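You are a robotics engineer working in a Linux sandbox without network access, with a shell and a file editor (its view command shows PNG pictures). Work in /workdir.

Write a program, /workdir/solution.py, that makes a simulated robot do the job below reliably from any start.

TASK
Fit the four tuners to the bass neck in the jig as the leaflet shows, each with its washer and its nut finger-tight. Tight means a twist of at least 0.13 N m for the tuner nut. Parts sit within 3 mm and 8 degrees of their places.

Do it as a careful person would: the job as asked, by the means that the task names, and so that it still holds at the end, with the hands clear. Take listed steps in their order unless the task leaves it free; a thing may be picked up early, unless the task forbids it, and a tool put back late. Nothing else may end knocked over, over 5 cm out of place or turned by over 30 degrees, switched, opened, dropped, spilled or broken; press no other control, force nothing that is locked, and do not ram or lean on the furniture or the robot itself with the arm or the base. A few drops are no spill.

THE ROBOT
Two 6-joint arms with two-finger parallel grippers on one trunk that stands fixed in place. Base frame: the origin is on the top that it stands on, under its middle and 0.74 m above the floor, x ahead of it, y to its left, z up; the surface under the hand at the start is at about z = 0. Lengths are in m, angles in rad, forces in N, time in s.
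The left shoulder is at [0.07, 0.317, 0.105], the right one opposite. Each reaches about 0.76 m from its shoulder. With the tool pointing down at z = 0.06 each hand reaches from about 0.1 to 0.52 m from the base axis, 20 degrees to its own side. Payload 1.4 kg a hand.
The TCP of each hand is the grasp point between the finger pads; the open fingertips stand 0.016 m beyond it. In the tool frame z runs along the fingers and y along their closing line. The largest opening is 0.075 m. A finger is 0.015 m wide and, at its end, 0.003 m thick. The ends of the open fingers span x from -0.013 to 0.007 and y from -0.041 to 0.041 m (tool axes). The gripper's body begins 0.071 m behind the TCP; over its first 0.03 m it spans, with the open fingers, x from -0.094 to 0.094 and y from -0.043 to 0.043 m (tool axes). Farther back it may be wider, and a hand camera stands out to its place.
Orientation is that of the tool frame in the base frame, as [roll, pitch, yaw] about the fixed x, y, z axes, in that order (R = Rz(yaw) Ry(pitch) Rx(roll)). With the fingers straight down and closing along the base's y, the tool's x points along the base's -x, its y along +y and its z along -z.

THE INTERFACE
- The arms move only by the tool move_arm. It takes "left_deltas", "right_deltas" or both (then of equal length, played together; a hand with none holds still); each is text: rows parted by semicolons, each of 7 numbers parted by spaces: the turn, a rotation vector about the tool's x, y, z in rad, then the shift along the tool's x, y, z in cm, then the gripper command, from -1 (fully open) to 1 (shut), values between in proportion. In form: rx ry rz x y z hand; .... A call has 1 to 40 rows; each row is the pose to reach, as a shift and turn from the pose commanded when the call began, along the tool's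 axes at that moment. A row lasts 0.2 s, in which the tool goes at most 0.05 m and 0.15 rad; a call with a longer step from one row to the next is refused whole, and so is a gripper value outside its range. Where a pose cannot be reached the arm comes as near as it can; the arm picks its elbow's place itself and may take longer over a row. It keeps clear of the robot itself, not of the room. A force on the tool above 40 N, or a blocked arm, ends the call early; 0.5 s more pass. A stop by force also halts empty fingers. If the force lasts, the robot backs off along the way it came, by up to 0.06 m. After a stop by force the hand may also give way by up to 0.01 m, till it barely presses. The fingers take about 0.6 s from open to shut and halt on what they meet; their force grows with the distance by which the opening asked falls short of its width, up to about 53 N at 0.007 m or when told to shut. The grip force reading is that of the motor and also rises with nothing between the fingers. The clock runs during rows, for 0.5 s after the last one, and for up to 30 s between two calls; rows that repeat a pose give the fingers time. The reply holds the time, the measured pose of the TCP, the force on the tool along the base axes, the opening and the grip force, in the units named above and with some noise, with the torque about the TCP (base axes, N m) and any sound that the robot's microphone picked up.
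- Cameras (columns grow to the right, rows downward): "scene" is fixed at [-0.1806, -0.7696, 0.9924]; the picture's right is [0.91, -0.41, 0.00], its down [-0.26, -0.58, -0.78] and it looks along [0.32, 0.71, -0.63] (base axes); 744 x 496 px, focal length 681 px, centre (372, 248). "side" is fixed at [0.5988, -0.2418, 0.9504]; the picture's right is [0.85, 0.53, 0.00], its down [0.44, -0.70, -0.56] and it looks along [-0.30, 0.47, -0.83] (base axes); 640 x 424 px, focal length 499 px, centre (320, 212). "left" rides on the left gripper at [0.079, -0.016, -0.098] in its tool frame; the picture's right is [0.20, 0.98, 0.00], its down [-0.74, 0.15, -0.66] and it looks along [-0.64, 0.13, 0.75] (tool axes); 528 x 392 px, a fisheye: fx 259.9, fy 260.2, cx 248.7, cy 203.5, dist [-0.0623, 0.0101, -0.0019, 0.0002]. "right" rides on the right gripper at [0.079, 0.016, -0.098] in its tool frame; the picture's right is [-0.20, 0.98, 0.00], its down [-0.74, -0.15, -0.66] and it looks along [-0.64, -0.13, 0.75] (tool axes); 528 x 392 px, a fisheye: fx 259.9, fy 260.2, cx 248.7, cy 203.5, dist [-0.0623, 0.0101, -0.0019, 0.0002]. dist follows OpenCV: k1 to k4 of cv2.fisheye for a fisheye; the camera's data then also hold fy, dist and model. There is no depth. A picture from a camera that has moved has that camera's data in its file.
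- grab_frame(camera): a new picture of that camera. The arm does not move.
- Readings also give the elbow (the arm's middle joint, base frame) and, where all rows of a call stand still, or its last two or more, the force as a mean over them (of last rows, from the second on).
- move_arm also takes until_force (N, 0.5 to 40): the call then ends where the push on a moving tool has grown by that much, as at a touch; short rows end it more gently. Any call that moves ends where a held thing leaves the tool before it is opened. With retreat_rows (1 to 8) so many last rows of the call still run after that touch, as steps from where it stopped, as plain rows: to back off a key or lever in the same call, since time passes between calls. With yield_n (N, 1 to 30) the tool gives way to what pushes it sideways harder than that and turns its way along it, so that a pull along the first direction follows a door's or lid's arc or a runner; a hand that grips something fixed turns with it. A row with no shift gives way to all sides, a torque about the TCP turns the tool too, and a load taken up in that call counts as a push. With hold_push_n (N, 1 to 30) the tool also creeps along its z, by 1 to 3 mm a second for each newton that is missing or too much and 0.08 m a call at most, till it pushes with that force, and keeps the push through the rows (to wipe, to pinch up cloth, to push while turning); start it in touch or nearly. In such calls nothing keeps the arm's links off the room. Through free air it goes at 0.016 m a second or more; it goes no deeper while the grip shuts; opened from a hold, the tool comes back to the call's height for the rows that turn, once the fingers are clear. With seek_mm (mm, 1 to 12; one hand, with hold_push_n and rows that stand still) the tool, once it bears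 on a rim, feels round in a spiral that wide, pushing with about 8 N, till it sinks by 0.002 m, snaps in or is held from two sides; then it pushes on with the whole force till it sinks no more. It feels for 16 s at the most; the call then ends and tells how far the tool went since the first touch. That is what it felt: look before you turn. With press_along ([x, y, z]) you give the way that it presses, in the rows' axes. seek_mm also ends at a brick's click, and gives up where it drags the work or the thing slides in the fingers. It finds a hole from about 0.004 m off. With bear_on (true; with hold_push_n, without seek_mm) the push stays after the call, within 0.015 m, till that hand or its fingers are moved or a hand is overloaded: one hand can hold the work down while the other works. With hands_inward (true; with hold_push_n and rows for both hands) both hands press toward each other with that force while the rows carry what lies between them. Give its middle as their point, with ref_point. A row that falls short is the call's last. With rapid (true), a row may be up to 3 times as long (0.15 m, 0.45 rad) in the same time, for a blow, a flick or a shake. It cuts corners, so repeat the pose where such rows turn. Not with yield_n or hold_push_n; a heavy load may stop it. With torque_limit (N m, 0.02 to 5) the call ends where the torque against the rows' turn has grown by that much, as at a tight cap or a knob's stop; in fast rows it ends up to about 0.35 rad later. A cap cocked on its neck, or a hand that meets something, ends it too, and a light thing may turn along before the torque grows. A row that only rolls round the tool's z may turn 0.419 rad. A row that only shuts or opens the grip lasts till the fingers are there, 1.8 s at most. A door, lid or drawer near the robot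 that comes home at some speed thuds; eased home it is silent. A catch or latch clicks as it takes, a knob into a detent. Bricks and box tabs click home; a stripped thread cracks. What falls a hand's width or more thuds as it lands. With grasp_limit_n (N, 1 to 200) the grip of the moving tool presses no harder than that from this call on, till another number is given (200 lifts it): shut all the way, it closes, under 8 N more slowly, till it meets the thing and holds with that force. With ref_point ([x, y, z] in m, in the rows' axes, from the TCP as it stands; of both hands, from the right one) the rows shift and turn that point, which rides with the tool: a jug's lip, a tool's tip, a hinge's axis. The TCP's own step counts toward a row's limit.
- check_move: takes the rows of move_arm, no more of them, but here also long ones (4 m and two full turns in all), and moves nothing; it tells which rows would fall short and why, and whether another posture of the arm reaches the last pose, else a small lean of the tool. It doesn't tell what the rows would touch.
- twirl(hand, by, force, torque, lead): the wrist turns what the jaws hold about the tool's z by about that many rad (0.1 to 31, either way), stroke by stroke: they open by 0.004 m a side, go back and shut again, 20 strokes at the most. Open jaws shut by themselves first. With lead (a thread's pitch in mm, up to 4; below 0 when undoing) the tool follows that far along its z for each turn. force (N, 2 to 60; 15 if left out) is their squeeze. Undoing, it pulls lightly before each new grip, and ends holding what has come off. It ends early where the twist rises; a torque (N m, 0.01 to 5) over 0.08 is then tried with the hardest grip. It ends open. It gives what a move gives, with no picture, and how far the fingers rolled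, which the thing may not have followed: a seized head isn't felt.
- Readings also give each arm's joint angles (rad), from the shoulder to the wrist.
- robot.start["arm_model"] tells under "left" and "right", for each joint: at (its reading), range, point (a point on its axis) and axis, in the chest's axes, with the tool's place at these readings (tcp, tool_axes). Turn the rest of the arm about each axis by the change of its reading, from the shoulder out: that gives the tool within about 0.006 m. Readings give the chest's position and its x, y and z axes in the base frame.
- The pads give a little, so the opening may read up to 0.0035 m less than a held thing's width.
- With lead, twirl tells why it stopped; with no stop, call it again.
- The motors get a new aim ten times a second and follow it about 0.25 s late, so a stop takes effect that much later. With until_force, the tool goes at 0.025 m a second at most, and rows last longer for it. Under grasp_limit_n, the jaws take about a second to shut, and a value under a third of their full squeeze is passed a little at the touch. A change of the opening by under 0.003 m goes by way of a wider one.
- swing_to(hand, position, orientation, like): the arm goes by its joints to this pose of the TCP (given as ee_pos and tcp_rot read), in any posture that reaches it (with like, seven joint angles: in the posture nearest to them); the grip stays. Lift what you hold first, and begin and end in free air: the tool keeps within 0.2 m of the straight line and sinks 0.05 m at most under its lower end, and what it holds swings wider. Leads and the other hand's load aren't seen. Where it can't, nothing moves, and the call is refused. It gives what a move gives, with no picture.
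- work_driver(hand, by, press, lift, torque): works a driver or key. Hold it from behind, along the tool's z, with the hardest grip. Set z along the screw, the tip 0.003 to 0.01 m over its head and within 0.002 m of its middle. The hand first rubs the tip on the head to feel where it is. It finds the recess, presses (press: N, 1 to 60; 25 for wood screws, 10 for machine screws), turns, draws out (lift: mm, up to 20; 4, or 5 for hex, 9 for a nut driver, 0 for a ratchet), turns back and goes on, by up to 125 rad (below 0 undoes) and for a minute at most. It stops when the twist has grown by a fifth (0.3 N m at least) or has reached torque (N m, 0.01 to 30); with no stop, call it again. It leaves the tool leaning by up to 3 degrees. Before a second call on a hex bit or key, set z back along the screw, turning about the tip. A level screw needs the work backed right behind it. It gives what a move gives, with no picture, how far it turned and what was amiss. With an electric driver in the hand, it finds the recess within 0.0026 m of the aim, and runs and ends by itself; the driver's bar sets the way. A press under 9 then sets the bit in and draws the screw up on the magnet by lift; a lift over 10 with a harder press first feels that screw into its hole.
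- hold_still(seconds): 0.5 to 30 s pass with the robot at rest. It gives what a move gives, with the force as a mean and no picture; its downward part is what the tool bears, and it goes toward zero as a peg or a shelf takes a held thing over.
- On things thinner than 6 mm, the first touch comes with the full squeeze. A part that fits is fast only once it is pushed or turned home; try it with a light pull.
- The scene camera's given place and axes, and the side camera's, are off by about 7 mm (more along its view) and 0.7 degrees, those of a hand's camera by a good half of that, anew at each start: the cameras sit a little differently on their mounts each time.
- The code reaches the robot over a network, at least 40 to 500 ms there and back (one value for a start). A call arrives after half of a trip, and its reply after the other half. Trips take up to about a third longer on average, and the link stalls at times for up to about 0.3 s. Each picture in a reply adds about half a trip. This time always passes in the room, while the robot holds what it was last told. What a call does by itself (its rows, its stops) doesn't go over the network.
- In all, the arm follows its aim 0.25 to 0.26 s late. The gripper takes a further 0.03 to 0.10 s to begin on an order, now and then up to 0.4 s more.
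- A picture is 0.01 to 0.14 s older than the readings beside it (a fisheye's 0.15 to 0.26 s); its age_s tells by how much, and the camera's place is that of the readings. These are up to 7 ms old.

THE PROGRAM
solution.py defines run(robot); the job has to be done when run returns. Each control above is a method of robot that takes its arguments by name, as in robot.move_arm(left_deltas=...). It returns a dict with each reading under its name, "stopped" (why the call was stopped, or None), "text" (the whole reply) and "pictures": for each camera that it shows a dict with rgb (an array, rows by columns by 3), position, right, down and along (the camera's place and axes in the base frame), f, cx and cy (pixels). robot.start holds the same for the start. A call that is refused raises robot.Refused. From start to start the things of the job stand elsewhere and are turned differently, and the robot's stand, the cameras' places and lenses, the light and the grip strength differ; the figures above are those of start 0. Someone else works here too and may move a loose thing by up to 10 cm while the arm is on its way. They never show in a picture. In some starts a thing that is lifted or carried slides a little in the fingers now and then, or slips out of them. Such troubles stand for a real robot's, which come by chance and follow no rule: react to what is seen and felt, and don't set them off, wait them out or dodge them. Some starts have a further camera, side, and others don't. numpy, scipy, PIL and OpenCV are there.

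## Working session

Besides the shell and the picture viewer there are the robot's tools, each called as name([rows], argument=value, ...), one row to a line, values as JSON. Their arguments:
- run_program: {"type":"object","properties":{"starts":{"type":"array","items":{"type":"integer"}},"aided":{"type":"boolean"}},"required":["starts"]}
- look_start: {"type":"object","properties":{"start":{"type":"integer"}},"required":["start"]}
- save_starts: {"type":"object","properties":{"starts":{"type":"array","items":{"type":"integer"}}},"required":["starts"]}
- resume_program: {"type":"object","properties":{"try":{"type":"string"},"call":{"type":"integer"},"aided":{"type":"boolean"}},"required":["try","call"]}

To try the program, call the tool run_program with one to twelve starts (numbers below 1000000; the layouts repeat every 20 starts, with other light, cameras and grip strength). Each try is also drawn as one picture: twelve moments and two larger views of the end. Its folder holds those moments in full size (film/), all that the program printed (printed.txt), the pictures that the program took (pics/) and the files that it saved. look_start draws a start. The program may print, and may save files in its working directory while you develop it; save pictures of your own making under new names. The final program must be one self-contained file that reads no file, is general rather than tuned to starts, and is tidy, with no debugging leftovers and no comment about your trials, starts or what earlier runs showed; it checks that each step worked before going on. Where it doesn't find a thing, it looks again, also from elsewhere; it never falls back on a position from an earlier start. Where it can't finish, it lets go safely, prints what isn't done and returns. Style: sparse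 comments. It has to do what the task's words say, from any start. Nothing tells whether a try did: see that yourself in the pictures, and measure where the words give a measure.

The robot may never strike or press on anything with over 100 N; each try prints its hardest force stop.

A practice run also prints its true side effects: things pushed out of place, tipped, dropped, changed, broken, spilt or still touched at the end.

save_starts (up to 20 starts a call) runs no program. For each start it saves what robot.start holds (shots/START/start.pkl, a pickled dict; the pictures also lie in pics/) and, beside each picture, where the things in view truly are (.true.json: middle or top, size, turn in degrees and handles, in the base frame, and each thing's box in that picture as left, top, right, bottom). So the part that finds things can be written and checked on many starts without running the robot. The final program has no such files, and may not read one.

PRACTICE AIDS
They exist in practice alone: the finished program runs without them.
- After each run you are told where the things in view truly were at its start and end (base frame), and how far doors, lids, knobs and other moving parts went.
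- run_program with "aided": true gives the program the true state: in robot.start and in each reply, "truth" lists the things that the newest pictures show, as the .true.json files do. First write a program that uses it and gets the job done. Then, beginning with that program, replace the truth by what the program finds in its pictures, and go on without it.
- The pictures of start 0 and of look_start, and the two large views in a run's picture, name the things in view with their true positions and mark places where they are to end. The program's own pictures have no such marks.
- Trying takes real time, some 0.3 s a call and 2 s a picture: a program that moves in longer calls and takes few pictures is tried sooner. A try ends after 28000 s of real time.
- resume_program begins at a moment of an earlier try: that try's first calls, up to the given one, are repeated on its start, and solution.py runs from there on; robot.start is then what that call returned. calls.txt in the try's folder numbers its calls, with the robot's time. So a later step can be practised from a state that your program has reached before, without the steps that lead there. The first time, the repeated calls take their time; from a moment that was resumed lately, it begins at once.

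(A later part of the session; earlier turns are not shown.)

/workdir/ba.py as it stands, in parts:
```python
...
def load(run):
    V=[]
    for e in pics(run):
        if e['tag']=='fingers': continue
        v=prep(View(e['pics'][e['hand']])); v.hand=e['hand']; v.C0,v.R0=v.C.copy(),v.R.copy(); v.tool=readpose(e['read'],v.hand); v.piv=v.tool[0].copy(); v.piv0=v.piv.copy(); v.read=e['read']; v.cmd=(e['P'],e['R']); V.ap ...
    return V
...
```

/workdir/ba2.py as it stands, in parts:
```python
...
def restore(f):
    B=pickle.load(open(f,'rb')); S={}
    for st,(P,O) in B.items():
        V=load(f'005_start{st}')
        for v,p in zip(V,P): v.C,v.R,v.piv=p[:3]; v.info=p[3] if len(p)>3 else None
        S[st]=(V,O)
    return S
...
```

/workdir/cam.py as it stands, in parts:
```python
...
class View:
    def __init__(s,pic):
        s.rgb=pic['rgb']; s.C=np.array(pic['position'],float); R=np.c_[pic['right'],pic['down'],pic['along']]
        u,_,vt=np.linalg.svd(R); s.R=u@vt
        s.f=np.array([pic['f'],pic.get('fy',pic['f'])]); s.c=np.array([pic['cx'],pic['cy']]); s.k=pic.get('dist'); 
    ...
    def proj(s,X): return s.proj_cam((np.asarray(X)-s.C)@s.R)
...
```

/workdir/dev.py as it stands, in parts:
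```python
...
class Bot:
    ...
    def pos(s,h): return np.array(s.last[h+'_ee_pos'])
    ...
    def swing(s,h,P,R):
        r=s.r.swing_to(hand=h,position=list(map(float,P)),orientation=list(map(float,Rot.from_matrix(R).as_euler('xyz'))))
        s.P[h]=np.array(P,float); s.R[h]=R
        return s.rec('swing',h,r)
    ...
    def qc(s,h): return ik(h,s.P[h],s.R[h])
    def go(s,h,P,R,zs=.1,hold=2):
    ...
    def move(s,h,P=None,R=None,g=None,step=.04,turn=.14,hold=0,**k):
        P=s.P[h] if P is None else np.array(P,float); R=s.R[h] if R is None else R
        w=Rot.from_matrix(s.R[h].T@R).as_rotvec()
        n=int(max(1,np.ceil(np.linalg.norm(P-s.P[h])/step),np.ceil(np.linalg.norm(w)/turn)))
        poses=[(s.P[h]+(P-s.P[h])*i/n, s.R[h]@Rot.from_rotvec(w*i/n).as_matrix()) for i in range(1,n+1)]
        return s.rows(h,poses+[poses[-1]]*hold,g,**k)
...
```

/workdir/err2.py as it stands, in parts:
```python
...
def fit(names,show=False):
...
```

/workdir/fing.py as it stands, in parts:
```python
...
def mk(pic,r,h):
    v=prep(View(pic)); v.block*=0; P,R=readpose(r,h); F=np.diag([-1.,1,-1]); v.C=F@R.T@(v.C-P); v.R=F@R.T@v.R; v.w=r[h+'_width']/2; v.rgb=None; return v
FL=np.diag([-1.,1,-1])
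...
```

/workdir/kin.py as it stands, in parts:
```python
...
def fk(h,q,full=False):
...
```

```bash
cd /workdir; sed -i 's/v.C=F@R.T@(v.C-P); v.R=F@R.T@v.R;/v.C=F@np.array([.0786,.0163*SG[h],-.0978]); v.R=F@R.T@v.R;/' fing.py; python fing.py | tail -13; python - <<'EOF'
from ba2 import *
S=restore('ba1.pkl')
for st,(V,O) in S.items():
  T=json.load(open(f'shots/{st}/pics/000_scene.true.json'))['things']
  for h in SG:
    res={}
    for v in V:
        if v.hand!=h: continue
        la=np.log(v.img[...,:3]+4); tb=(la[...,1]-la[...,0]>.12)&(la[...,1]-la[...,2]>.05)&(v.lum>30); ref=np.median(la[tb],0); f=la-ref
        F=np.dstack([f.mean(2),f[...,0]-f[...,1],f[...,2]-f[...,1]]).astype('f4')
        res.setdefault('ref',[]).append(np.exp(ref)/100)
        def s(n,o,p):
            X=rz(o[2])@p+np.r_[o[:2],0]; u=v.proj(X).round().astype(int)
            if 10<u[0]<500 and 5<u[1]<260 and not v.block[u[1],u[0]] and np.linalg.norm(X-v.C)<.3: res.setdefault(n,[]).append(F[u[1],u[0]])
        s('jig',O[0],[0,0,.016]); s('bar',O[0],[0,.2,.01]); s('arrow',O[0],[.0415,.0293,.016]); s('cork',O[0],[0,.43,.02]);s('maple',O[1],[0,0,.014]); s('fret',O[1],[.01,.22,.028]); s('board',O[2],[0,0,.008]); s('washer',O[2],[-.019+.0103,.02,.0167])
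    print(st,h[0],' '.join('%s(%s)'%(n,' '.join('%.2f'%x for x in np.median(a,0))) for n,a in res.items()))
EOF
```

```text
left [ 78.6 -16.3 -97.8] [0. 0. 0.] [0.0483 0.059  0.0584]
16 4.629 0.054 | 16 1.904 0.173 | 12 0.845 0.341 | 10 0.471 0.526 | 8 0.373 0.635 | 6 0.175 0.868 | 5 0.141 0.905 | 4 0.133 0.919 | 3 0.127 0.928 | 3 0.121 0.927 | 3 0.12 0.927 | 2 0.121 0.932 | 2 0.113 0.933 | 2 0.113 0.933 | {'x1': 6.46, 't1': 3.25, 'x2': 6.41, 't2': 6.09, 'x3': 6.62, 't3': 6.83, 'x4': 6.62, 't4': 15.05, 'x5': -6.99, 'i5': -0.25, 'x6': -37.5, 'i6': 1.47, 'x7': 6.07, 'z7': 15.99, 't7': 1.51}
[ 0.0465  0.8757  0.068  -1.3827  0.0206 -1.2612] [3.9189 2.0545 3.8424 2.909  3.0966 2.9083]
16 right [-1.1 -3.4 -1.1 -0.7 -0.4  3.8]
16 left [-5.2  1.  10.8 -6.3  9.  -0.7]
15 right [-6.1  2.3  6.  -0.1 -2.2 -2.5]
15 left [ 1.1  2.6  1.3  0.7  0.4 -5.6]
7 right [ 3.9  1.3  3.  -3.5 -5.4 -5.8]
7 left [-2.9  2.5  2.  -5.9 -2.  -2.4]
6 right [-3.7 -0.8  3.1  2.9 -2.7 -3.8]
6 left [-3.3 -1.4 -0.6 -1.8 -0.8  3.8]
17 right [ 1.2  0.8  0.3  3.9  1.6 -3.7]
17 left [ 0.5  1.9 -0.3 -3.1  7.  -5.7]
16 r ref(0.97 1.18 0.85) jig(-0.64 0.69 -0.25) bar(-0.38 0.63 -0.17) arrow(0.63 0.28 0.18) board(0.23 0.48 -0.16) washer(0.02 0.34 0.07) maple(0.30 0.45 -0.19) fret(-0.75 0.62 0.01)
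16 l ref(0.88 1.06 0.77) cork(-0.19 0.58 -0.40) bar(-0.38 0.64 -0.19) fret(-1.10 0.58 0.02) board(0.05 0.46 -0.16) washer(0.01 0.50 -0.21) arrow(-0.55 0.67 -0.25) jig(-0.84 0.70 -0.28)
15 r ref(1.05 1.31 0.99) jig(-0.56 0.67 -0.23) bar(-0.37 0.62 -0.17) arrow(0.61 0.27 0.17) board(0.20 0.47 -0.17) washer(0.05 0.37 0.05) maple(0.36 0.44 -0.17) fret(-0.77 0.59 0.02)
15 l ref(0.96 1.16 0.88) cork(-0.11 0.60 -0.43) fret(-0.92 0.60 0.02) bar(-0.27 0.60 -0.12) board(0.03 0.49 -0.17) washer(0.19 0.28 0.16) arrow(0.45 0.28 0.15) jig(-0.80 0.68 -0.24)
7 r ref(1.08 1.34 1.07) jig(-0.61 0.66 -0.24) bar(-0.34 0.62 -0.17) arrow(0.59 0.27 0.17) board(0.14 0.48 -0.18) washer(0.11 0.37 0.04) maple(0.39 0.42 -0.16) fret(-0.82 0.60 0.02)
7 l ref(1.04 1.27 0.99) cork(-0.10 0.59 -0.42) fret(-0.90 0.60 0.02) bar(-0.29 0.59 -0.13) board(0.01 0.48 -0.18) washer(0.21 0.27 0.15) arrow(0.45 0.26 0.15) jig(-0.71 0.67 -0.23)
6 r ref(1.30 1.57 1.18) jig(-0.58 0.64 -0.23) bar(-0.37 0.60 -0.17) arrow(0.55 0.23 0.18) washer(0.10 0.31 0.09) maple(0.36 0.35 -0.15) board(0.25 0.44 -0.16) fret(-0.75 0.60 0.01)
6 l ref(0.99 1.19 0.89) cork(-0.13 0.59 -0.45) bar(-0.23 0.59 -0.13) fret(-1.01 0.61 0.02) board(0.07 0.45 -0.19) washer(0.08 0.29 0.11) arrow(0.45 0.24 0.16) jig(-0.86 0.67 -0.27)
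17 r ref(1.38 1.67 1.30) jig(-0.59 0.63 -0.23) bar(-0.34 0.58 -0.15) arrow(0.49 0.22 0.17) board(0.19 0.41 -0.16) washer(0.03 0.32 0.05) maple(0.37 0.28 -0.11) fret(-0.76 0.56 0.01)
17 l ref(1.45 1.74 1.33) cork(-0.13 0.56 -0.41) fret(-0.89 0.57 0.02) bar(-0.31 0.57 -0.12) board(-0.01 0.45 -0.20) washer(0.21 0.26 0.14) arrow(0.43 0.24 0.15) jig(-0.86 0.65 -0.25)
```

```bash
cd /workdir
python - <<'EOF'
import json,glob,numpy as np
for st in range(20):
    T={}
    for f in glob.glob(f'shots/{st}/pics/*.true.json'):
        for t in json.load(open(f))['things']: T[t['name'],tuple(t['centre'])]=t
    s=f'{st:2d} '
    for (n,c),t in T.items():
        if n=='tuner nut': s+='N(%d,%d,%d%s) '%(*(np.array(c)*1000).round(),' t%d'%t['tilt'] if t['tilt'] not in(0,180) else '')
    for (n,c),t in T.items():
        if n=='bass tuner': s+='T(%d,%d|%d) '%(*(np.array(c[:2])*1000).round(),t['yaw'])
    print(s)
EOF
```

```text
 0 N(336,541,4) N(338,53,4) N(244,331,14) N(284,179,9 t37) T(435,572|-88) T(161,475|-73) T(346,419|-96) T(370,346|-95) 
 1 N(363,-133,4) N(282,94,10 t54) N(276,144,14) N(179,39,4) T(380,342|8) T(357,253|-95) T(385,169|-89) T(265,308|105) 
 2 N(371,-88,4) N(378,-146,4) N(290,7,4) N(247,-51,14) T(157,224|80) T(365,287|-113) T(411,384|50) T(340,192|140) 
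 3 N(287,115,10 t90) N(372,-99,4) N(285,4,9 t33) N(358,187,4) T(197,366|38) T(366,262|-71) T(344,376|154) T(365,137|-90) 
 4 N(293,-20,8 t36) N(148,202,14) N(171,83,14) N(159,-28,14) T(293,413|12) T(265,318|-56) T(249,249|-91) T(252,190|-102) 
 5 N(366,-113,4) N(295,44,4) N(391,48,12) N(309,197,4) T(398,365|-123) T(361,244|90) T(282,320|-136) T(368,142|-89) 
 6 N(285,-81,9 t35) N(246,-84,14) N(254,128,14) N(194,-64,4) T(400,358|87) T(349,296|83) T(354,215|-112) T(349,128|-96) 
 7 N(250,149,14) N(237,192,14) N(371,-110,4) N(290,-48,4) T(407,374|24) T(352,239|-99) T(355,171|-76) T(311,351|159) 
 8 N(384,237,4) N(294,163,4) N(291,61,4) N(250,98,14) T(353,315|-85) T(499,428|-120) T(180,359|3) T(363,185|-95) 
 9 N(373,-124,4) N(271,205,14) N(241,81,14) N(283,-46,9 t45) T(314,317|-90) T(442,374|-104) T(367,238|-144) T(364,127|-100) 
10 N(288,-60,4) N(242,177,4) N(202,248,14) N(205,-18,14) T(345,431|99) T(308,329|-89) T(169,358|-79) T(315,187|-90) 
11 N(328,-147,4) N(260,73,14) N(256,-29,14) N(241,15,14) T(229,365|-106) T(351,329|-137) T(347,201|-90) T(351,144|-91) 
12 N(182,113,4) N(316,389,4) N(401,-25,12) N(205,-44,4) T(420,375|-36) T(160,210|-168) T(364,269|10) T(371,95|-63) 
13 N(240,113,14) N(185,230,4) N(270,35,14) N(284,144,9 t37) T(365,299|-90) T(322,380|27) T(505,351|55) T(357,225|-43) 
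14 N(390,192,4) N(259,13,14) N(196,73,4) N(294,-54,4) T(380,288|-71) T(263,382|-21) T(373,-122|175) T(346,133|-83) 
15 N(239,338,4) N(349,-152,4) N(275,181,14) N(337,-103,4) T(359,351|-46) T(360,269|-113) T(356,195|-96) T(371,132|-93) 
16 N(296,-34,4) N(272,387,4) N(344,-93,4) N(216,-15,4) T(376,358|-88) T(352,273|-88) T(305,148|-156) T(535,319|25) 
17 N(253,193,14) N(395,-138,4) N(208,-78,4) N(394,-64,9 t37) T(518,341|-77) T(210,346|39) T(320,207|-61) T(363,136|-89) 
18 N(262,197,14) N(298,367,4) N(196,-32,4) N(184,160,4) T(365,299|-90) T(364,187|-101) T(414,385|-5) T(188,362|-160) 
19 N(189,-7,4) N(317,166,4) N(271,-68,14) N(401,15,8 t29) T(457,298|-82) T(443,384|-65) T(355,242|-73) T(169,332|-125) 
```

```bash
cd /workdir; mkdir -p src; cat > src/a_geo.py <<'EOF'
"""Fits the four tuners to the bass neck in the jig, each with its washer and nut."""
import cv2
import numpy as np
from scipy.spatial.transform import Rotation

MM = 1e-3
DEG = np.pi / 180


class Trouble(Exception):
    """A step that did not work out."""


# ---------------------------------------------------------------- geometry

def frame(p=(0, 0, 0), turn=(0, 0, 0)):
    T = np.eye(4)
    T[:3, :3] = cv2.Rodrigues(np.array(turn, float))[0]
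    T[:3, 3] = p
    return T


def flat(x, y, z=0., yaw=0.):
    return frame((x, y, z), (0, 0, yaw))


def raised(T, dz):
    return flat(0, 0, dz) @ T


def inv(T):
    return np.linalg.inv(T)


def at(T, points):
    return np.asarray(points, float) @ T[:3, :3].T + T[:3, 3]


def nudged(T, twist):
    """T shifted, and turned about its own origin, along the base axes."""
    N = frame(turn=twist[3:]) @ T
    N[:3, 3] = T[:3, 3] + twist[:3]
    return N


def gap(A, B):
    """The twist that nudges B onto A."""
    R = A[:3, :3] @ B[:3, :3].T
    return np.r_[A[:3, 3] - B[:3, 3], Rotation.from_matrix(R).as_rotvec()]


def yaw_of(T):
    return np.arctan2(T[1, 0], T[0, 0])


def tilt_of(T):
    return np.arccos(min(1., abs(T[2, 2])))


def wrap(a, period=2 * np.pi):
    return (a + period / 2) % period - period / 2


def norm(v):
    return np.linalg.norm(v, axis=-1)


def apart(A, B):
    return norm(A[:2, 3] - B[:2, 3])


def ring(r, n, z=0., phase=0.):
    a = phase + np.arange(n) * 2 * np.pi / n
    return np.c_[r * np.cos(a), r * np.sin(a), np.full(n, z)]


def box(x0, x1, y0, y1):
    return np.array([(x0, y0), (x1, y0), (x1, y1), (x0, y1)])


def prism(corners, z0, z1):
    return np.array([(x, y, z) for z in (z0, z1) for x, y in corners])


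FLIP = np.diag([-1., 1, -1, 1])


def down(p, heading=0., pitch=0.):
    """Tool pose with the fingers down; the hand camera looks along the heading."""
    return flat(*p, heading) @ frame(turn=(0, -pitch, 0)) @ FLIP


# ---------------------------------------------------------------- arm model

UPPER, FORE, WRIST = .264, np.array([.245, 0, .06]), .074
TCP = np.array([.044, 0, .1663])
LOW = np.array([-2.583, -1.536, .45, -1.536, .035, -2.059])
HIGH = np.array([3.019, 2.059, 3.054, 1.536, 3.107, 2.059])


def root(side):
    return np.array([.06, -.3 * side, .105])


def forward(side, q, stretch=(0, 0)):
    a, b = q[1], q[1] + q[2] - np.pi / 2
    T = flat(*root(side), side * q[0]) @ flat(.02, 0)
    T = T @ frame((UPPER + stretch[0]) * np.array([np.sin(a), 0, np.cos(a)]), (0, b, 0))
    T = T @ frame(FORE + [stretch[1], 0, 0], (0, q[3] - np.pi / 2, 0))
    T = T @ frame((0, 0, -WRIST), (side * (np.pi / 2 - q[4]), 0, 0))
    return T @ flat(0, 0, 0, -side * q[5]) @ FLIP @ frame(TCP)


def backward(side, T):
    w = at(T, -TCP) - root(side)
    yaw = np.arctan2(w[1], w[0])
    M = flat(0, 0, 0, -yaw) @ T @ FLIP
    pitch, lean, roll = np.arctan2(M[0, 2], M[2, 2]), -np.arcsin(M[1, 2]), np.arctan2(M[1, 0], M[1, 1])
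    r, z = norm(w[:2]) - .02 + WRIST * np.sin(pitch), w[2] + WRIST * np.cos(pitch)
    fore = norm(FORE)
    bend = np.arccos(np.clip((r * r + z * z - UPPER ** 2 - fore ** 2) / (2 * UPPER * fore), -1, 1))
    q1 = np.arctan2(r, z) - np.arctan2(fore * np.sin(bend), UPPER + fore * np.cos(bend))
    q2 = bend + np.arctan2(FORE[2], FORE[0])
    return np.array([side * yaw, q1, q2, pitch + np.pi - q1 - q2, np.pi / 2 - side * lean, -side * roll])


def room(q):
    """How far the joints are from their nearest stop."""
    return min((q - LOW).min(), (HIGH - q).min())


# What the readings leave out: camera mount, arm base, joint zeros, sag, backlash, link lengths, drift.
MOUNT, BASE, ZERO, SAG, LASH, STRETCH, DRIFT = (slice(a, b) for a, b in zip(
    (0, 6, 12, 18, 21, 22, 24), (6, 12, 18, 21, 22, 24, 30)))
SPREAD = np.r_[4, 2.5, 4, 5, 5, 5, 4, 4, 3, 14, 14, 10, 5, 8, 5, 40, 30, 25, 10, 12, 12, .6, 2.5, 2.5,
               1, .8, .8, .8, .8, .8] * MM


def true_tool(side, q, strain, error):
    a, b = q[1], q[1] + q[2] - np.pi / 2
    c = b + q[3] - np.pi / 2
    elbow, fore = UPPER * np.sin(a), FORE[0] * np.cos(b) + FORE[2] * np.sin(b)
    wrist = -WRIST * np.sin(c)
    hand = -TCP[2] * np.sin(c) - TCP[0] * np.cos(c) * np.cos(q[5])
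    lash = np.array([3.4 * MM + error[LASH][0], 0, 0, 0, .8 * MM, .8 * MM])
    q = q + error[ZERO] + error[DRIFT] - lash * np.tanh(strain / .004) - .04 * strain
    q[1:4] += (.03 + error[SAG]) * [elbow + (fore + wrist) * 2 / 3, fore + wrist, wrist + hand]
    foot = frame(root(side))
    return nudged(foot, error[BASE]) @ inv(foot) @ forward(side, q, error[STRETCH])


def camera_mount(side):
    turn = (-.5152, -.6324, 1.6896) if side > 0 else (-.5998, -.4875, 1.3036)
    return frame((.0786, .0163 * side, -.0978), turn)
EOF
python - <<'EOF'
import sys; sys.path.insert(0,'src')
from a_geo import *; import kin
rng=np.random.default_rng(0)
for h,s in kin.SG.items():
    q=np.array([.3,.3,1.5,1.2,1.4,.7]); T=forward(s,q); P,R=kin.fk(h,q); print(abs(T[:3,3]-P).max(),abs(T[:3,:3]-R).max(),abs(backward(s,T)-q).max())
import timeit; print(timeit.timeit(lambda:true_tool(1,q,q*0,np.zeros(30)),number=1000))
EOF
```

```text
1.1102230246251565e-16 6.938893903907228e-17 4.440892098500626e-16
1.1102230246251565e-16 6.938893903907228e-17 4.440892098500626e-16
0.1901547060001576
```

```bash
cd /workdir; cat > src/b_view.py <<'EOF'
# ---------------------------------------------------------------- pictures

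TABLE, BRIGHT, DARK, METAL = range(4)
ALWAYS, NEAR, FAR, RIM = (-1, 1), (.12, 1), (-1, -.03), (-.09, .09)


def ramp(x, a, b):
    return np.clip((x - a) / (b - a), 0, 1)


def sample(image, uv):
    flatter = uv.astype(np.float32).reshape(len(uv), -1, 2)
    out = cv2.remap(image, flatter[..., 0], flatter[..., 1], cv2.INTER_LINEAR)
    return out.reshape(uv.shape[:-1] + image.shape[2:])


class View:
    """A picture with its camera; colours are taken relative to the table's green."""

    def __init__(self, picture):
        self.T = frame(picture['position'])
        self.T[:3, :3] = Rotation.from_matrix(np.c_[picture['right'], picture['down'], picture['along']]).as_matrix()
        self.focal = np.array([picture['f'], picture.get('fy', picture['f'])])
        self.centre = np.array([picture['cx'], picture['cy']])
        self.dist = picture.get('dist') if picture.get('model') == 'fisheye' else None
        rgb = cv2.GaussianBlur(picture['rgb'].astype(np.float32), (0, 0), .7)
        log = np.log(rgb + 4)
        green = (log[..., 1] - log[..., 0] > .12) & (log[..., 1] - log[..., 2] > .05) & (rgb[..., 1] > 35)
        log -= np.median(log[green], 0) if green.sum() > 500 else np.log([105, 130, 100])
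        self.light, self.red, self.blue = log.mean(2), log[..., 0] - log[..., 1], log[..., 2] - log[..., 1]
        self.table = ramp(self.red, .2, .08) * ramp(self.light, -1.5, -1.1)
        self.wood = ramp(self.blue, -.02, -.1) * ramp(self.red, .1, .25)
        self.metal = (ramp(self.red, .05, .22) * ramp(self.red, .62, .48) * ramp(self.blue, -.12, .04)
                      * ramp(self.light, -.9, -.5))
        self.layers = np.dstack([rgb, self.light]), np.dstack([self.red, self.metal])
        self.clear = np.ones(self.light.shape, np.uint8)
        if self.dist is not None:
            self.clear = cv2.circle(0 * self.clear, tuple(map(int, self.centre)), int(1.03 * self.focal[0]), 1, -1)

    @property
    def eye(self):
        return self.T[:3, 3]

    def project(self, points):
        X = (points - self.eye) @ self.T[:3, :3]
        if self.dist is None:
            return X[..., :2] / np.maximum(X[..., 2:], 1e-3) * self.focal + self.centre
        r = norm(X[..., :2]) + 1e-12
        t = np.minimum(np.arctan2(r, X[..., 2]), 1.6)
        scale = t * np.polyval([*self.dist[::-1], 1], t * t) / r
        return X[..., :2] * scale[..., None] * self.focal + self.centre

    def sees(self, points):
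        return sample(self.clear, self.project(points)) > 0

    def hide(self, points, margin=2):
        """Marks the outline of a convex solid as being in the way."""
        pairs = (points[:, None] + points[None]).reshape(-1, 3) / 2
        hull = cv2.convexHull(self.project(pairs).round().astype(np.int32))
        cv2.fillConvexPoly(self.clear, hull, 0)
        cv2.polylines(self.clear, [hull], True, 0, 2 * margin + 1)

    def edges(self, shape, T, reach, masked=True):
        """Finds the shape's edges within `reach` pixels: points, normals, pixels, weights."""
        X, along, out = at(T, shape[:, :3]), shape[:, 3:6] @ T[:3, :3].T, shape[:, 6:9] @ T[:3, :3].T
        ray = self.eye - X
        facing = (out * ray).sum(1) / norm(ray)
        uv = self.project(X)
        size = np.array(self.clear.shape[::-1])
        keep = ((facing >= shape[:, 10]) & (facing <= shape[:, 11]) & (norm(ray) < .42) & (ray[:, 2] > .3 * norm(ray))
                & (uv > 4).all(1) & (uv < size - 5).all(1))
        if masked:
            keep &= sample(self.clear, uv) > 0
        if not keep.any():
            return X[:0], uv[:0], uv[:0], facing[:0]
        X, uv, kind = X[keep], uv[keep], shape[keep, 9:10]
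        tangent = self.project(X + along[keep] * 1e-4) - uv
        tangent /= norm(tangent)[:, None] + 1e-12
        normal = tangent[:, ::-1] * [1, -1]
        normal *= np.sign(((self.project(X + out[keep] * 1e-4) - uv) * normal).sum(1))[:, None]
        s = np.arange(-reach - 2.5, reach + 2.51, .5)
        line = uv[:, None] + s[:, None] * normal[:, None]
        profile = np.dstack([sum(sample(layer, line + k * tangent[:, None]) for k in (-.8, 0, .8)) / 3
                             for layer in self.layers])
        step, s = profile[:, :-8] - profile[:, 8:], s[4:-4]
        likeness = np.clip(np.select([kind == TABLE, kind == BRIGHT, kind == DARK],
                                     [step[..., 4] / .25 * (profile[:, 8:, 4] < .12), step[..., 3] / .5,
                                      -step[..., 3] / .5], step[..., 5] / .7), 0, 1)
        colour = step[..., :3] / (norm(step[..., :3])[..., None] + 1e-6)
        slope = np.maximum(((profile[:, 3:-5, :3] - profile[:, 5:-3, :3]) * colour).sum(2), 0)
        peak = (slope[:, 1:-1] >= slope[:, :-2]) & (slope[:, 1:-1] > slope[:, 2:])
        merit = peak * (likeness * np.sqrt(slope) * np.exp(-.8 * (s / reach) ** 2))[:, 1:-1]
        i, j = np.arange(len(X)), merit.argmax(1) + 1
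        a, b, c = slope[i, j - 1], slope[i, j], slope[i, j + 1]
        hit = uv + (s[j] + np.clip((a - c) / np.minimum(a - 2 * b + c, -1e-6), -1, 1) / 4)[:, None] * normal
        weight = likeness[i, j] * shape[keep, 12] * (merit.max(1) > 0) * (b > 3) * (likeness[i, j] > .35)
        return X, normal, hit, weight * (sample(self.clear, hit) > 0 if masked else 1)

    def misses(self, X, normal, hit):
        """Pixels by which points miss their edges, and how that changes as the points move."""
        uv = self.project(X + np.r_[np.zeros((1, 3)), np.eye(3) * 1e-5][:, None])
        return ((uv[0] - hit) * normal).sum(1), ((uv[1:] - uv[0]) * normal).sum(2).T * 1e5

    def plan(self, layer, area, z, cell):
        """The layer as seen from above on the level z; rows run along x. Also where it is known."""
        x, y = np.meshgrid(np.arange(area[0], area[1], cell), np.arange(area[2], area[3], cell), indexing='ij')
        X = np.dstack([x, y, np.full_like(x, z)])
        uv = self.project(X)
        known = (sample(self.clear, uv) > 0) & (self.eye[2] - z > .4 * norm(X - self.eye))
        return sample(layer.astype(np.float32), uv), known


def levers(X, slope, T):
    return np.c_[slope, np.cross(X - T[:3, 3], slope)]


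def trust(miss, weight, reach):
    scale = max(.15 * reach, .4)
    return .3 * weight / (scale ** 2 + miss ** 2)


def fit(views, shape, T, spread, reaches=(6, 4, 3, 2, 2)):
    """Moves a shape onto its edges. Returns its pose and the share of edge points that agree."""
    start, prior = T, np.diag(1 / np.square(spread))
    for reach in reaches:
        A, b, good, seen = prior.copy(), prior @ gap(start, T), 0, 0
        for view in views:
            X, normal, hit, weight = view.edges(shape, T, reach)
            miss, slope = view.misses(X, normal, hit)
            J, w = levers(X, slope, T), trust(miss, weight, 1.5 * reach)
            A, b = A + J.T @ (J * w[:, None]), b - J.T @ (w * miss)
            good, seen = good + ((weight > 0) & (abs(miss) < .9)).sum(), seen + len(X)
        T = nudged(T, np.linalg.solve(A, b))
    return T, good / max(seen, 12)


# ---------------------------------------------------------------- shapes (mm)
# One row an edge point: place, tangent, outward way, kind, the facings that show it, weight.

def edge(a, b, n, kind, facing=ALWAYS, out=None, weight=1., trim=.1):
    a, b = np.array(a, float), np.array(b, float)
    t = (b - a) / norm(b - a)
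    s = trim + (1 - 2 * trim) * (np.arange(n) + .5) / n
    rest = np.r_[t, (t[1], -t[0], 0) if out is None else out, kind, facing, weight]
    return np.c_[(a + s[:, None] * (b - a)) * MM, np.tile(rest, (n, 1))]


def outline(corners, z, counts, kind, facing=ALWAYS, **more):
    ends = zip(corners, np.roll(corners, -1, 0), np.broadcast_to(counts, len(corners)))
    return np.vstack([edge([*a, z], [*b, z], n, kind, facing, **more) for a, b, n in ends if n])


def circle(x, y, z, r, n, kind, facing=ALWAYS, weight=1., inward=False):
    out = ring(1, n)
    return np.c_[(r * out + [x, y, z]) * MM, ring(1, n, 0, np.pi / 2), -out if inward else out,
                 np.tile(np.r_[kind, facing, weight], (n, 1))]


def finger_shape(width):
    w, rows = width / 2 / MM, []
    for s in (-1, 1):
        rows += [edge([6.5, s * (w + 3.25), 13], [6.4, s * (w + 6.1), -3], 10, DARK, out=[0, s, 0], trim=0),
                 edge([6.6, s * (w + 6.8), -10], [6.6, s * (w + 15.05), -30], 10, DARK, out=[0, s, 0], trim=0),
                 edge([-7, s * (w - .25), 13], [-37.5, s * (w + 1.5), -20], 14, DARK, out=[0, -s, 0], trim=0),
                 edge([6.05, s * (w + 1.2), 16], [6.05, s * (w + 1.8), 16], 3, DARK, out=[.7, 0, .7], weight=2)]
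    return np.vstack(rows)


def hand_solids(width):
    w = width / 2 / MM
    tip = np.r_[prism(box(-4, 6.5, w, w + 3), 16, 16), prism(box(-26, 6.5, w, w + 6.5), -8, -8)]
    shank = np.r_[tip[8:], prism(box(-65, 7, w, w + 25), -50, -50)]
    return [s * [MM, k * MM, MM] for s in (tip, shank) for k in (-1, 1)] + [prism(box(-90, 15, -70, 70), -70, -50) * MM]


# The jig and the neck share their origin: the middle between the four posts, y toward the heel.
JIG_TOP, BAR_TOP, HEAD_TOP, BOARD_TOP = .016, .0095, .014, .0077
JIG_HEAD, JIG_BAR, CRADLE = box(-48.6, 48.6, -73.7, 74.9), box(-20.3, 20.3, 74.9, 405), box(-42, 42, 403, 457)
BOARD = box(-38.2, 38.2, -80.7, 80.7)
HOLES = [(s * 24.3, v + s * 11.1) for v in (-29.3, 29.3) for s in (1, -1)]
PEGS = [(-19.1, v) for v in (-60, -20, 20, 60)]


def jig_shape(bare):
    rows = [outline(JIG_HEAD, 16, (14, 22, 0, 22), TABLE, FAR, trim=.04),
            outline(JIG_HEAD, 0, (14, 22, 0, 22), TABLE, NEAR, trim=.04, weight=.3)]
    for s in (-1, 1):
        for z, bar, facing, weight in ((16, 9.5, FAR, 1), (0, 0, NEAR, .3)):
            rows.append(edge([s * 24, 74.9, z], [s * 48.6, 74.9, z], 3, TABLE, facing, [0, 1, 0], weight))
            if bare:
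                rows.append(edge([s * 20.3, 85, bar], [s * 20.3, 385, bar], 40, TABLE, facing, [s, 0, 0], weight, 0))
        for v in (-29.35, 29.35) if bare else ():
            arrow = [(s * 38.6, v - s * 6.6), (s * 47.6, v), (s * 38.6, v + s * 6.6)]
            rows.append(outline(arrow, 16, (4, 4, 5), BRIGHT, trim=.15))
    return np.vstack(rows)


def neck_shape(holes):
    rows = [circle(x, y, 14, 7.4, 12, DARK) for x, y in HOLES if holes]
    rows.append(edge([-22, 458, 28.3], [22, 458, 28.3], 6, TABLE, FAR, [0, 1, 0]))
    frets = NUT_AT + 539.7 * (1 - 2 ** (-np.arange(20) / 12))
    for s in (-1, 1):
        rows += [edge([s * 43.5, -45, 14], [s * 43.5, 55, 14], 12, TABLE, FAR, [s, 0, 0]),
                 edge([s * 20.4, NUT_AT, 28.3], [s * 27.6, 458, 28.3], 45, TABLE, FAR, [s, 0, 0], trim=.02)]
        rows += [edge([-20, v + s * FRET, 28.8], [20, v + s * FRET, 28.8], 4, BRIGHT, out=[0, s, 0], weight=.5)
                 for v in frets[1:19]]
    rows += [circle(0, frets[k - 1:k + 1].mean(), 28.3, DOT, 8, BRIGHT) for k in (3, 5, 7, 9, 15, 17)]
    return np.vstack(rows)


def board_shape():
    return np.r_[outline(BOARD, 7.7, (10, 20, 10, 20), TABLE, FAR, trim=.04),
                 outline(BOARD, 0, (10, 20, 10, 20), TABLE, NEAR, trim=.04, weight=.3)]


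NUT_AT, FRET, DOT = 102, 1.1, 3
EOF
python - <<'EOF'
import pickle; print({k:round(v*1000,2) for k,v in pickle.load(open('/workdir/dims.pkl','rb')).items()})
EOF
```

```text
{'jh': np.float64(16.0), 'jw': np.float64(48.59), 'j0': np.float64(-73.74), 'j1': np.float64(74.91), 'av': np.float64(29.35), 'a0': np.float64(38.62), 'a1': np.float64(47.61), 'aw': np.float64(6.62), 'bw': np.float64(20.27), 'bh': np.float64(9.01), 'cv0': np.float64(405.0), 'cv1': np.float64(455.0), 'cz': np.float64(26.0), 'cw': np.float64(27.0), 'hu': np.float64(24.3), 'hv': np.float64(29.3), 'hs': np.float64(11.11), 'hr': np.float64(7.25), 'hz': np.float64(14.04), 'nw': np.float64(43.54), 'n0': np.float64(-44.7), 'n1': np.float64(59.77), 'nu2': np.float64(23.62), 'nv2': np.float64(84.01), 'fz': np.float64(28.27), 'nut': np.float64(102.16), 'L': np.float64(539.74), 'fw0': np.float64(20.39), 'fw1': np.float64(27.63), 'fe': 458.0, 'fr': np.float64(1.52), 'dr': np.float64(2.75), 'pw': np.float64(38.23), 'pl': np.float64(80.72), 'pz': np.float64(7.66), 'pu': np.float64(-19.13), 'wr': np.float64(12.49), 'wz': np.float64(16.71), 'wv': 40.0}
```

```bash
cd /workdir; python - <<'EOF'
s=open('src/b_view.py').read()
s=s.replace("\n\nNUT_AT, FRET, DOT = 102, 1.1, 3\n","").replace("NUT_AT","102.2").replace("s * FRET","s * 1.5").replace("DOT","2.75").replace("((16, 9.5, FAR","((16, 9.2, FAR").replace("14, 7.4, 12","14, 7.25, 12").replace(".016, .0095, .014",".016, .0095, .014")
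s=s.replace("""        self.layers = np.dstack""","""        self.brown = self.wood * ramp(self.red, .48, .56) * ramp(self.light, .1, -.1)
        self.pale = self.wood * ramp(self.red, .58, .5) * ramp(self.light, -.5, -.2)
        self.rose = ramp(self.red, .4, .5) * ramp(self.blue, -.14, -.06)
        self.layers = np.dstack""")
s+='''

# Colour patches by which the large things are first found: layer, corners, weight.
LOOKS = {
    'jig': [('brown', JIG_HEAD, 1.5), ('brown', box(-18, 18, 75, 400), 1),
            ('table', box(-68, -52, -90, 90), 1), ('table', box(52, 68, -90, 90), 1),
            ('table', box(-50, 50, -93, -77), 2), ('table', box(-45, -24, 80, 390), .5),
            ('table', box(24, 45, 80, 390), .5)],
    'neck': [('pale', [(-15, -68), (15, -68), (42, -45), (42, 58), (20, 95), (-20, 95), (-42, 58), (-42, -45)], 1),
             ('rose', [(-19, 105), (19, 105), (26, 456), (-26, 456)], 1),
             ('table', box(-65, -48, -80, 70), .7), ('table', box(-30, 30, -92, -74), 1.5),
             ('table', box(-50, -33, 95, 470), .5), ('table', box(-30, 30, 464, 484), 1.5)],
    'board': [('pale', box(-5, 37, -79, 79), 1), ('pale', box(-37, -5, -79, 79), .3),
              ('table', box(-54, -41, -90, 90), 1), ('table', box(41, 54, -90, 90), 1),
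              ('table', box(-40, 40, -97, -84), 2), ('table', box(-40, 40, 84, 97), 2)]}
AREA = (.06, .6, -.42, .7)


def search(views, name, z, cell=.004):
    """The best place for a large thing's colour patches, and how well they fit there (1 at best)."""
    maps = {}
    for layer in {patch[0] for patch in LOOKS[name]}:
        plans = [view.plan(getattr(view, layer), AREA, z, cell) for view in views]
        maps[layer] = sum((2 * seen - 1) * known for seen, known in plans) / np.maximum(sum(k for _, k in plans), 1)
    best = (None, -1)
    for yaw in np.arange(-30, 31, 2) * DEG:
        patches = [(layer, at(flat(0, 0, 0, yaw), prism(corners, 0, 0))[:, 1::-1] * MM / cell, weight)
                   for layer, corners, weight in LOOKS[name]]
        corners = np.vstack([patch[1] for patch in patches])
        low, high = np.floor(corners.min(0)).astype(int), np.ceil(corners.max(0)).astype(int)
        kernels = {layer: np.zeros((high - low + 1)[::-1], np.float32) for layer in maps}
        for layer, corners, weight in patches:
            cv2.fillConvexPoly(kernels[layer], cv2.convexHull((corners - low).round().astype(np.int32)), weight)
        score = sum(cv2.filter2D(maps[layer].astype(np.float32), -1, kernels[layer], anchor=tuple(map(int, -low)),
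                                 borderType=cv2.BORDER_CONSTANT) for layer in maps)
        score /= sum(kernel.sum() for kernel in kernels.values())
        i, j = np.unravel_index(score.argmax(), score.shape)
        if score[i, j] > best[1]:
            best = flat(AREA[0] + i * cell, AREA[2] + j * cell, 0, yaw), score[i, j]
    return best
'''
open('src/b_view.py','w').write(s)
EOF
cat > build.py <<'EOF'
import glob
def source(): return '\n\n'.join(open(f).read().rstrip('\n')+'\n' for f in sorted(glob.glob('/workdir/src/*.py')))
if __name__=='__main__': open('/workdir/core.py','w').write(source())
EOF
python build.py; cat > t1.py <<'EOF'
from core import *; import pickle,time
for st in range(20):
    s=pickle.load(open(f'shots/{st}/start.pkl','rb')); V={c:View(p) for c,p in s['pictures'].items()}
    for h,side in (('left',-1),('right',1)):
        T=V[h].T@inv(camera_mount(side))
        for solid in hand_solids(.075): V[h].hide(at(T,solid),8)
    t=time.time(); out=f'{st:2d} '
    for n,vs in (('all',list(V.values())),('hands',[V['left'],V['right']]),('scene',[V['scene']])):
        T,sc=search(vs,'jig',.012); out+='%s (%.0f %.0f %.0f) %.2f  '%(n,*T[:2,3]*1000,yaw_of(T)/DEG,sc)
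    print(out,np.round(s['left_ee_pos'],2),np.round(s['right_ee_pos'],2),len(V),round(time.time()-t,1))
EOF
python t1.py
```

```text
 0 all (256 28 -2) 0.66  hands (276 76 2) 0.24  scene (256 28 2) 0.73   [0.16 0.54 0.12] [ 0.4  -0.29  0.13] 4 0.7
 1 all (256 -180 0) 0.51  hands (288 -164 2) 0.17  scene (260 -120 0) 0.37   [0.4  0.3  0.11] [ 0.4  -0.29  0.12] 4 0.5
 2 all (268 -180 0) 0.69  hands (268 -160 -2) 0.13  scene (264 -176 0) 0.42   [0.4  0.3  0.11] [ 0.4  -0.3   0.12] 4 0.5
 3 all (264 -168 0) 0.33  hands (264 -172 -2) 0.13  scene (252 -160 -2) 0.32   [0.4  0.3  0.11] [ 0.4  -0.3   0.12] 4 0.5
 4 all (148 -132 0) 0.62  hands (252 232 10) 0.08  scene (144 -132 0) 0.74   [0.4  0.3  0.11] [ 0.4  -0.3   0.12] 4 0.5
 5 all (248 -168 0) 0.60  hands (256 -196 -4) 0.09  scene (244 -172 0) 0.36   [0.4  0.3  0.11] [ 0.4  -0.3   0.12] 4 0.5
 6 all (244 -112 -2) 0.17  hands (248 248 10) 0.07  scene (248 -160 -2) 0.39   [0.4  0.3  0.11] [ 0.4  -0.3   0.12] 4 0.6
 7 all (260 -176 2) 0.35  hands (272 -164 0) 0.14  scene (248 -180 2) 0.17   [0.4  0.29 0.11] [ 0.4  -0.3   0.12] 4 0.6
 8 all (252 -124 0) 0.32  hands (248 -236 -4) 0.08  scene (252 -124 0) 0.80   [0.4  0.29 0.11] [ 0.4  -0.3   0.12] 4 0.5
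 9 all (264 -172 2) 0.47  hands (264 -180 -2) 0.11  scene (248 -164 0) 0.53   [0.4  0.3  0.11] [ 0.4  -0.3   0.12] 4 0.6
10 all (212 -72 0) 0.13  hands (248 -204 6) 0.07  scene (212 -92 0) 0.53   [0.4  0.3  0.12] [ 0.39 -0.3   0.12] 4 0.6
11 all (256 -184 0) 0.05  hands (248 -244 -4) 0.07  scene (264 -184 0) 0.11   [0.4  0.3  0.11] [ 0.4  -0.3   0.12] 4 0.6
12 all (252 -172 2) 0.26  hands (248 260 14) 0.07  scene (236 -100 0) 0.30   [0.4  0.3  0.11] [ 0.4  -0.3   0.12] 4 0.6
13 all (260 -184 0) 0.26  hands (268 -192 -2) 0.13  scene (240 -72 -8) 0.16   [0.4  0.3  0.11] [ 0.4  -0.3   0.12] 4 0.6
14 all (252 -120 -2) 0.31  hands (248 -240 -4) 0.08  scene (252 -164 0) 0.59   [0.4  0.3  0.11] [ 0.4  -0.3   0.12] 4 0.5
15 all (260 -168 0) 0.55  hands (248 -224 -4) 0.08  scene (260 -112 0) 0.44   [0.4  0.3  0.11] [ 0.39 -0.3   0.12] 4 0.5
16 all (252 -164 0) 0.52  hands (244 -268 -8) 0.08  scene (260 -172 2) 0.19   [0.4 0.3 0.1] [ 0.4  -0.3   0.13] 4 0.5
17 all (256 -92 2) 0.11  hands (260 -188 0) 0.10  scene (260 -100 0) 0.23   [0.39 0.3  0.11] [ 0.4  -0.3   0.12] 4 0.5
18 all (248 -184 0) 0.60  hands (248 236 10) 0.07  scene (252 -176 0) 0.37   [0.4  0.29 0.11] [ 0.4  -0.3   0.12] 4 0.5
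19 all (256 -176 -2) 0.39  hands (252 -224 -4) 0.08  scene (272 -112 0) 0.33   [0.4  0.3  0.11] [ 0.4  -0.3   0.12] 4 0.5
```

```bash
cd /workdir; cat > solution.py <<'EOF'
import sys; sys.path.insert(0,'/workdir')
from dev import *
D=np.radians
DB=np.array([.005,.010,.010,.009,.003,.008])
def run(robot):
    b=Bot(robot); rng=np.random.default_rng(0); out=[]
    try:
        h='right'; b.swing(h,[.28,-.17,.12],down())
        for P,yaw in (([.27,-.17,.07],.5),([.39,-.13,.06],0)):
          b.go(h,P,down(yaw)); q0=b.qc(h)
          for mode,(n,per,a0,a1) in enumerate(((0,1,0,0),(12,1,2,.3),(24,1,2.2,.3),(10,2,1.8,.4),(18,2,1.8,.4))):
            for k in range(6):
                s=np.sign(rng.normal(size=6))*rng.uniform(.02,.04,6)
                rows=[q0+s,q0+s,q0+s/2,q0]
                b.rows(h,[fk(h,q) for q in rows]); e0=b.q(h)-q0
                if n:
                    sg=np.array([1,1,-1,1,1,1])
                    b.rows(h,[fk(h,q0+sg*DB*a*(-1)**i) for i,a in enumerate(np.linspace(a0,a1,n)) for _ in range(per)]+[fk(h,q0)]*2)
                out.append((P,mode,s,e0,b.q(h)-q0,b.pos(h)-b.P[h]))
    finally:
        pickle.dump(out,open('out.pkl','wb'))
EOF
```

```text
(no output)
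```

run_program(starts=[7,16])

```text
start 7: the program ran to its end; ended at 382 s after 111 calls; force stops 0; side effects: none; picture: runs/007_start7/film.png
truly, at the start (base frame, m): bass neck middle [0.466, -0.03, 0.016], turned -89.0 degrees; bass tuner middle [0.407, 0.374, 0.027], turned 24.0 degrees; tuner washer middle [0.338, 0.075, 0.016], turned 90.0 degrees; bass tuner middle [0.352, 0.239, 0.027], turned -99.0 degrees; tuner washer middle [0.338, 0.035, 0.016], turned 90.0 degrees; bass tuner middle [0.355, 0.171, 0.027], turned -76.0 degrees; tuner washer middle [0.338, -0.005, 0.016], turned 90.0 degrees; bass tuner middle [0.311, 0.351, 0.027], turned 159.0 degrees; tuner washer middle [0.338, -0.045, 0.016], turned 90.0 degrees; tuner nut middle [0.25, 0.149, 0.014], turned -68.0 degrees; tuner nut middle [0.237, 0.192, 0.014], turned 78.0 degrees; tuner nut middle [0.371, -0.11, 0.004], turned 42.0 degrees; tuner nut middle [0.29, -0.048, 0.004], turned 113.0 degrees; scrap tray middle [0.392, -0.395, 0.016], turned -90.0 degrees; blown tube middle [0.247, -0.405, 0.052], turned -90.0 degrees; tube rest middle [0.247, -0.405, 0.01], turned -90.0 degrees
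truly, at the end (base frame, m): bass neck middle [0.466, -0.03, 0.016], turned -89.0 degrees; bass tuner middle [0.407, 0.374, 0.027], turned 24.0 degrees; tuner washer middle [0.338, 0.075, 0.016], turned 90.0 degrees; bass tuner middle [0.352, 0.239, 0.027], turned -99.0 degrees; tuner washer middle [0.338, 0.035, 0.016], turned 90.0 degrees; bass tuner middle [0.355, 0.171, 0.027], turned -76.0 degrees; tuner washer middle [0.338, -0.005, 0.016], turned 90.0 degrees; bass tuner middle [0.311, 0.351, 0.027], turned 159.0 degrees; tuner washer middle [0.338, -0.045, 0.016], turned 90.0 degrees; tuner nut middle [0.25, 0.149, 0.014], turned -68.0 degrees; tuner nut middle [0.237, 0.192, 0.014], turned 78.0 degrees; tuner nut middle [0.371, -0.11, 0.004], turned 42.0 degrees; tuner nut middle [0.29, -0.048, 0.004], turned 113.0 degrees; peg board middle [0.357, 0.015, 0.01], turned -90.0 degrees; scrap tray middle [0.392, -0.395, 0.016], turned -90.0 degrees; bass neck leaflet middle [0.633, 0.023, 0.133], turned -91.0 degrees

start 16: the program ran to its end; ended at 362 s after 111 calls; force stops 0; side effects: none; picture: runs/007_start16/film.png
truly, at the start (base frame, m): bass neck middle [0.473, -0.016, 0.016], turned -89.0 degrees; bass tuner middle [0.376, 0.358, 0.027], turned -88.0 degrees; tuner washer middle [0.338, 0.075, 0.016], turned 90.0 degrees; bass tuner middle [0.352, 0.273, 0.027], turned -88.0 degrees; tuner washer middle [0.338, 0.035, 0.016], turned 90.0 degrees; bass tuner middle [0.305, 0.148, 0.027], turned -156.0 degrees; tuner washer middle [0.338, -0.005, 0.016], turned 90.0 degrees; bass tuner middle [0.535, 0.319, 0.027], turned 25.0 degrees; tuner washer middle [0.338, -0.045, 0.016], turned 90.0 degrees; tuner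 nut middle [0.296, -0.034, 0.004], turned 172.0 degrees; tuner nut middle [0.272, 0.387, 0.004], turned 148.0 degrees; tuner nut middle [0.344, -0.093, 0.004], turned -166.0 degrees; tuner nut middle [0.216, -0.015, 0.004], turned 96.0 degrees; scrap tray middle [0.392, -0.395, 0.016], turned -90.0 degrees; blown tube middle [0.247, -0.405, 0.052], turned -90.0 degrees; tube rest middle [0.247, -0.405, 0.01], turned -90.0 degrees
truly, at the end (base frame, m): bass neck middle [0.473, -0.016, 0.016], turned -89.0 degrees; bass tuner middle [0.376, 0.358, 0.027], turned -88.0 degrees; tuner washer middle [0.338, 0.075, 0.016], turned 90.0 degrees; bass tuner middle [0.352, 0.273, 0.027], turned -88.0 degrees; tuner washer middle [0.338, 0.035, 0.016], turned 90.0 degrees; bass tuner middle [0.305, 0.148, 0.027], turned -156.0 degrees; tuner washer middle [0.338, -0.005, 0.016], turned 90.0 degrees; bass tuner middle [0.535, 0.319, 0.027], turned 25.0 degrees; tuner washer middle [0.338, -0.045, 0.016], turned 90.0 degrees; tuner nut middle [0.296, -0.034, 0.004], turned 172.0 degrees; tuner nut middle [0.272, 0.387, 0.004], turned 148.0 degrees; tuner nut middle [0.34, -0.162, 0.004], turned -160.0 degrees; tuner nut middle [0.216, -0.015, 0.004], turned 96.0 degrees; peg board middle [0.357, 0.015, 0.01], turned -90.0 degrees; scrap tray middle [0.392, -0.395, 0.016], turned -90.0 degrees; bass neck leaflet middle [0.643, 0.009, 0.133], turned -89.0 degrees
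```

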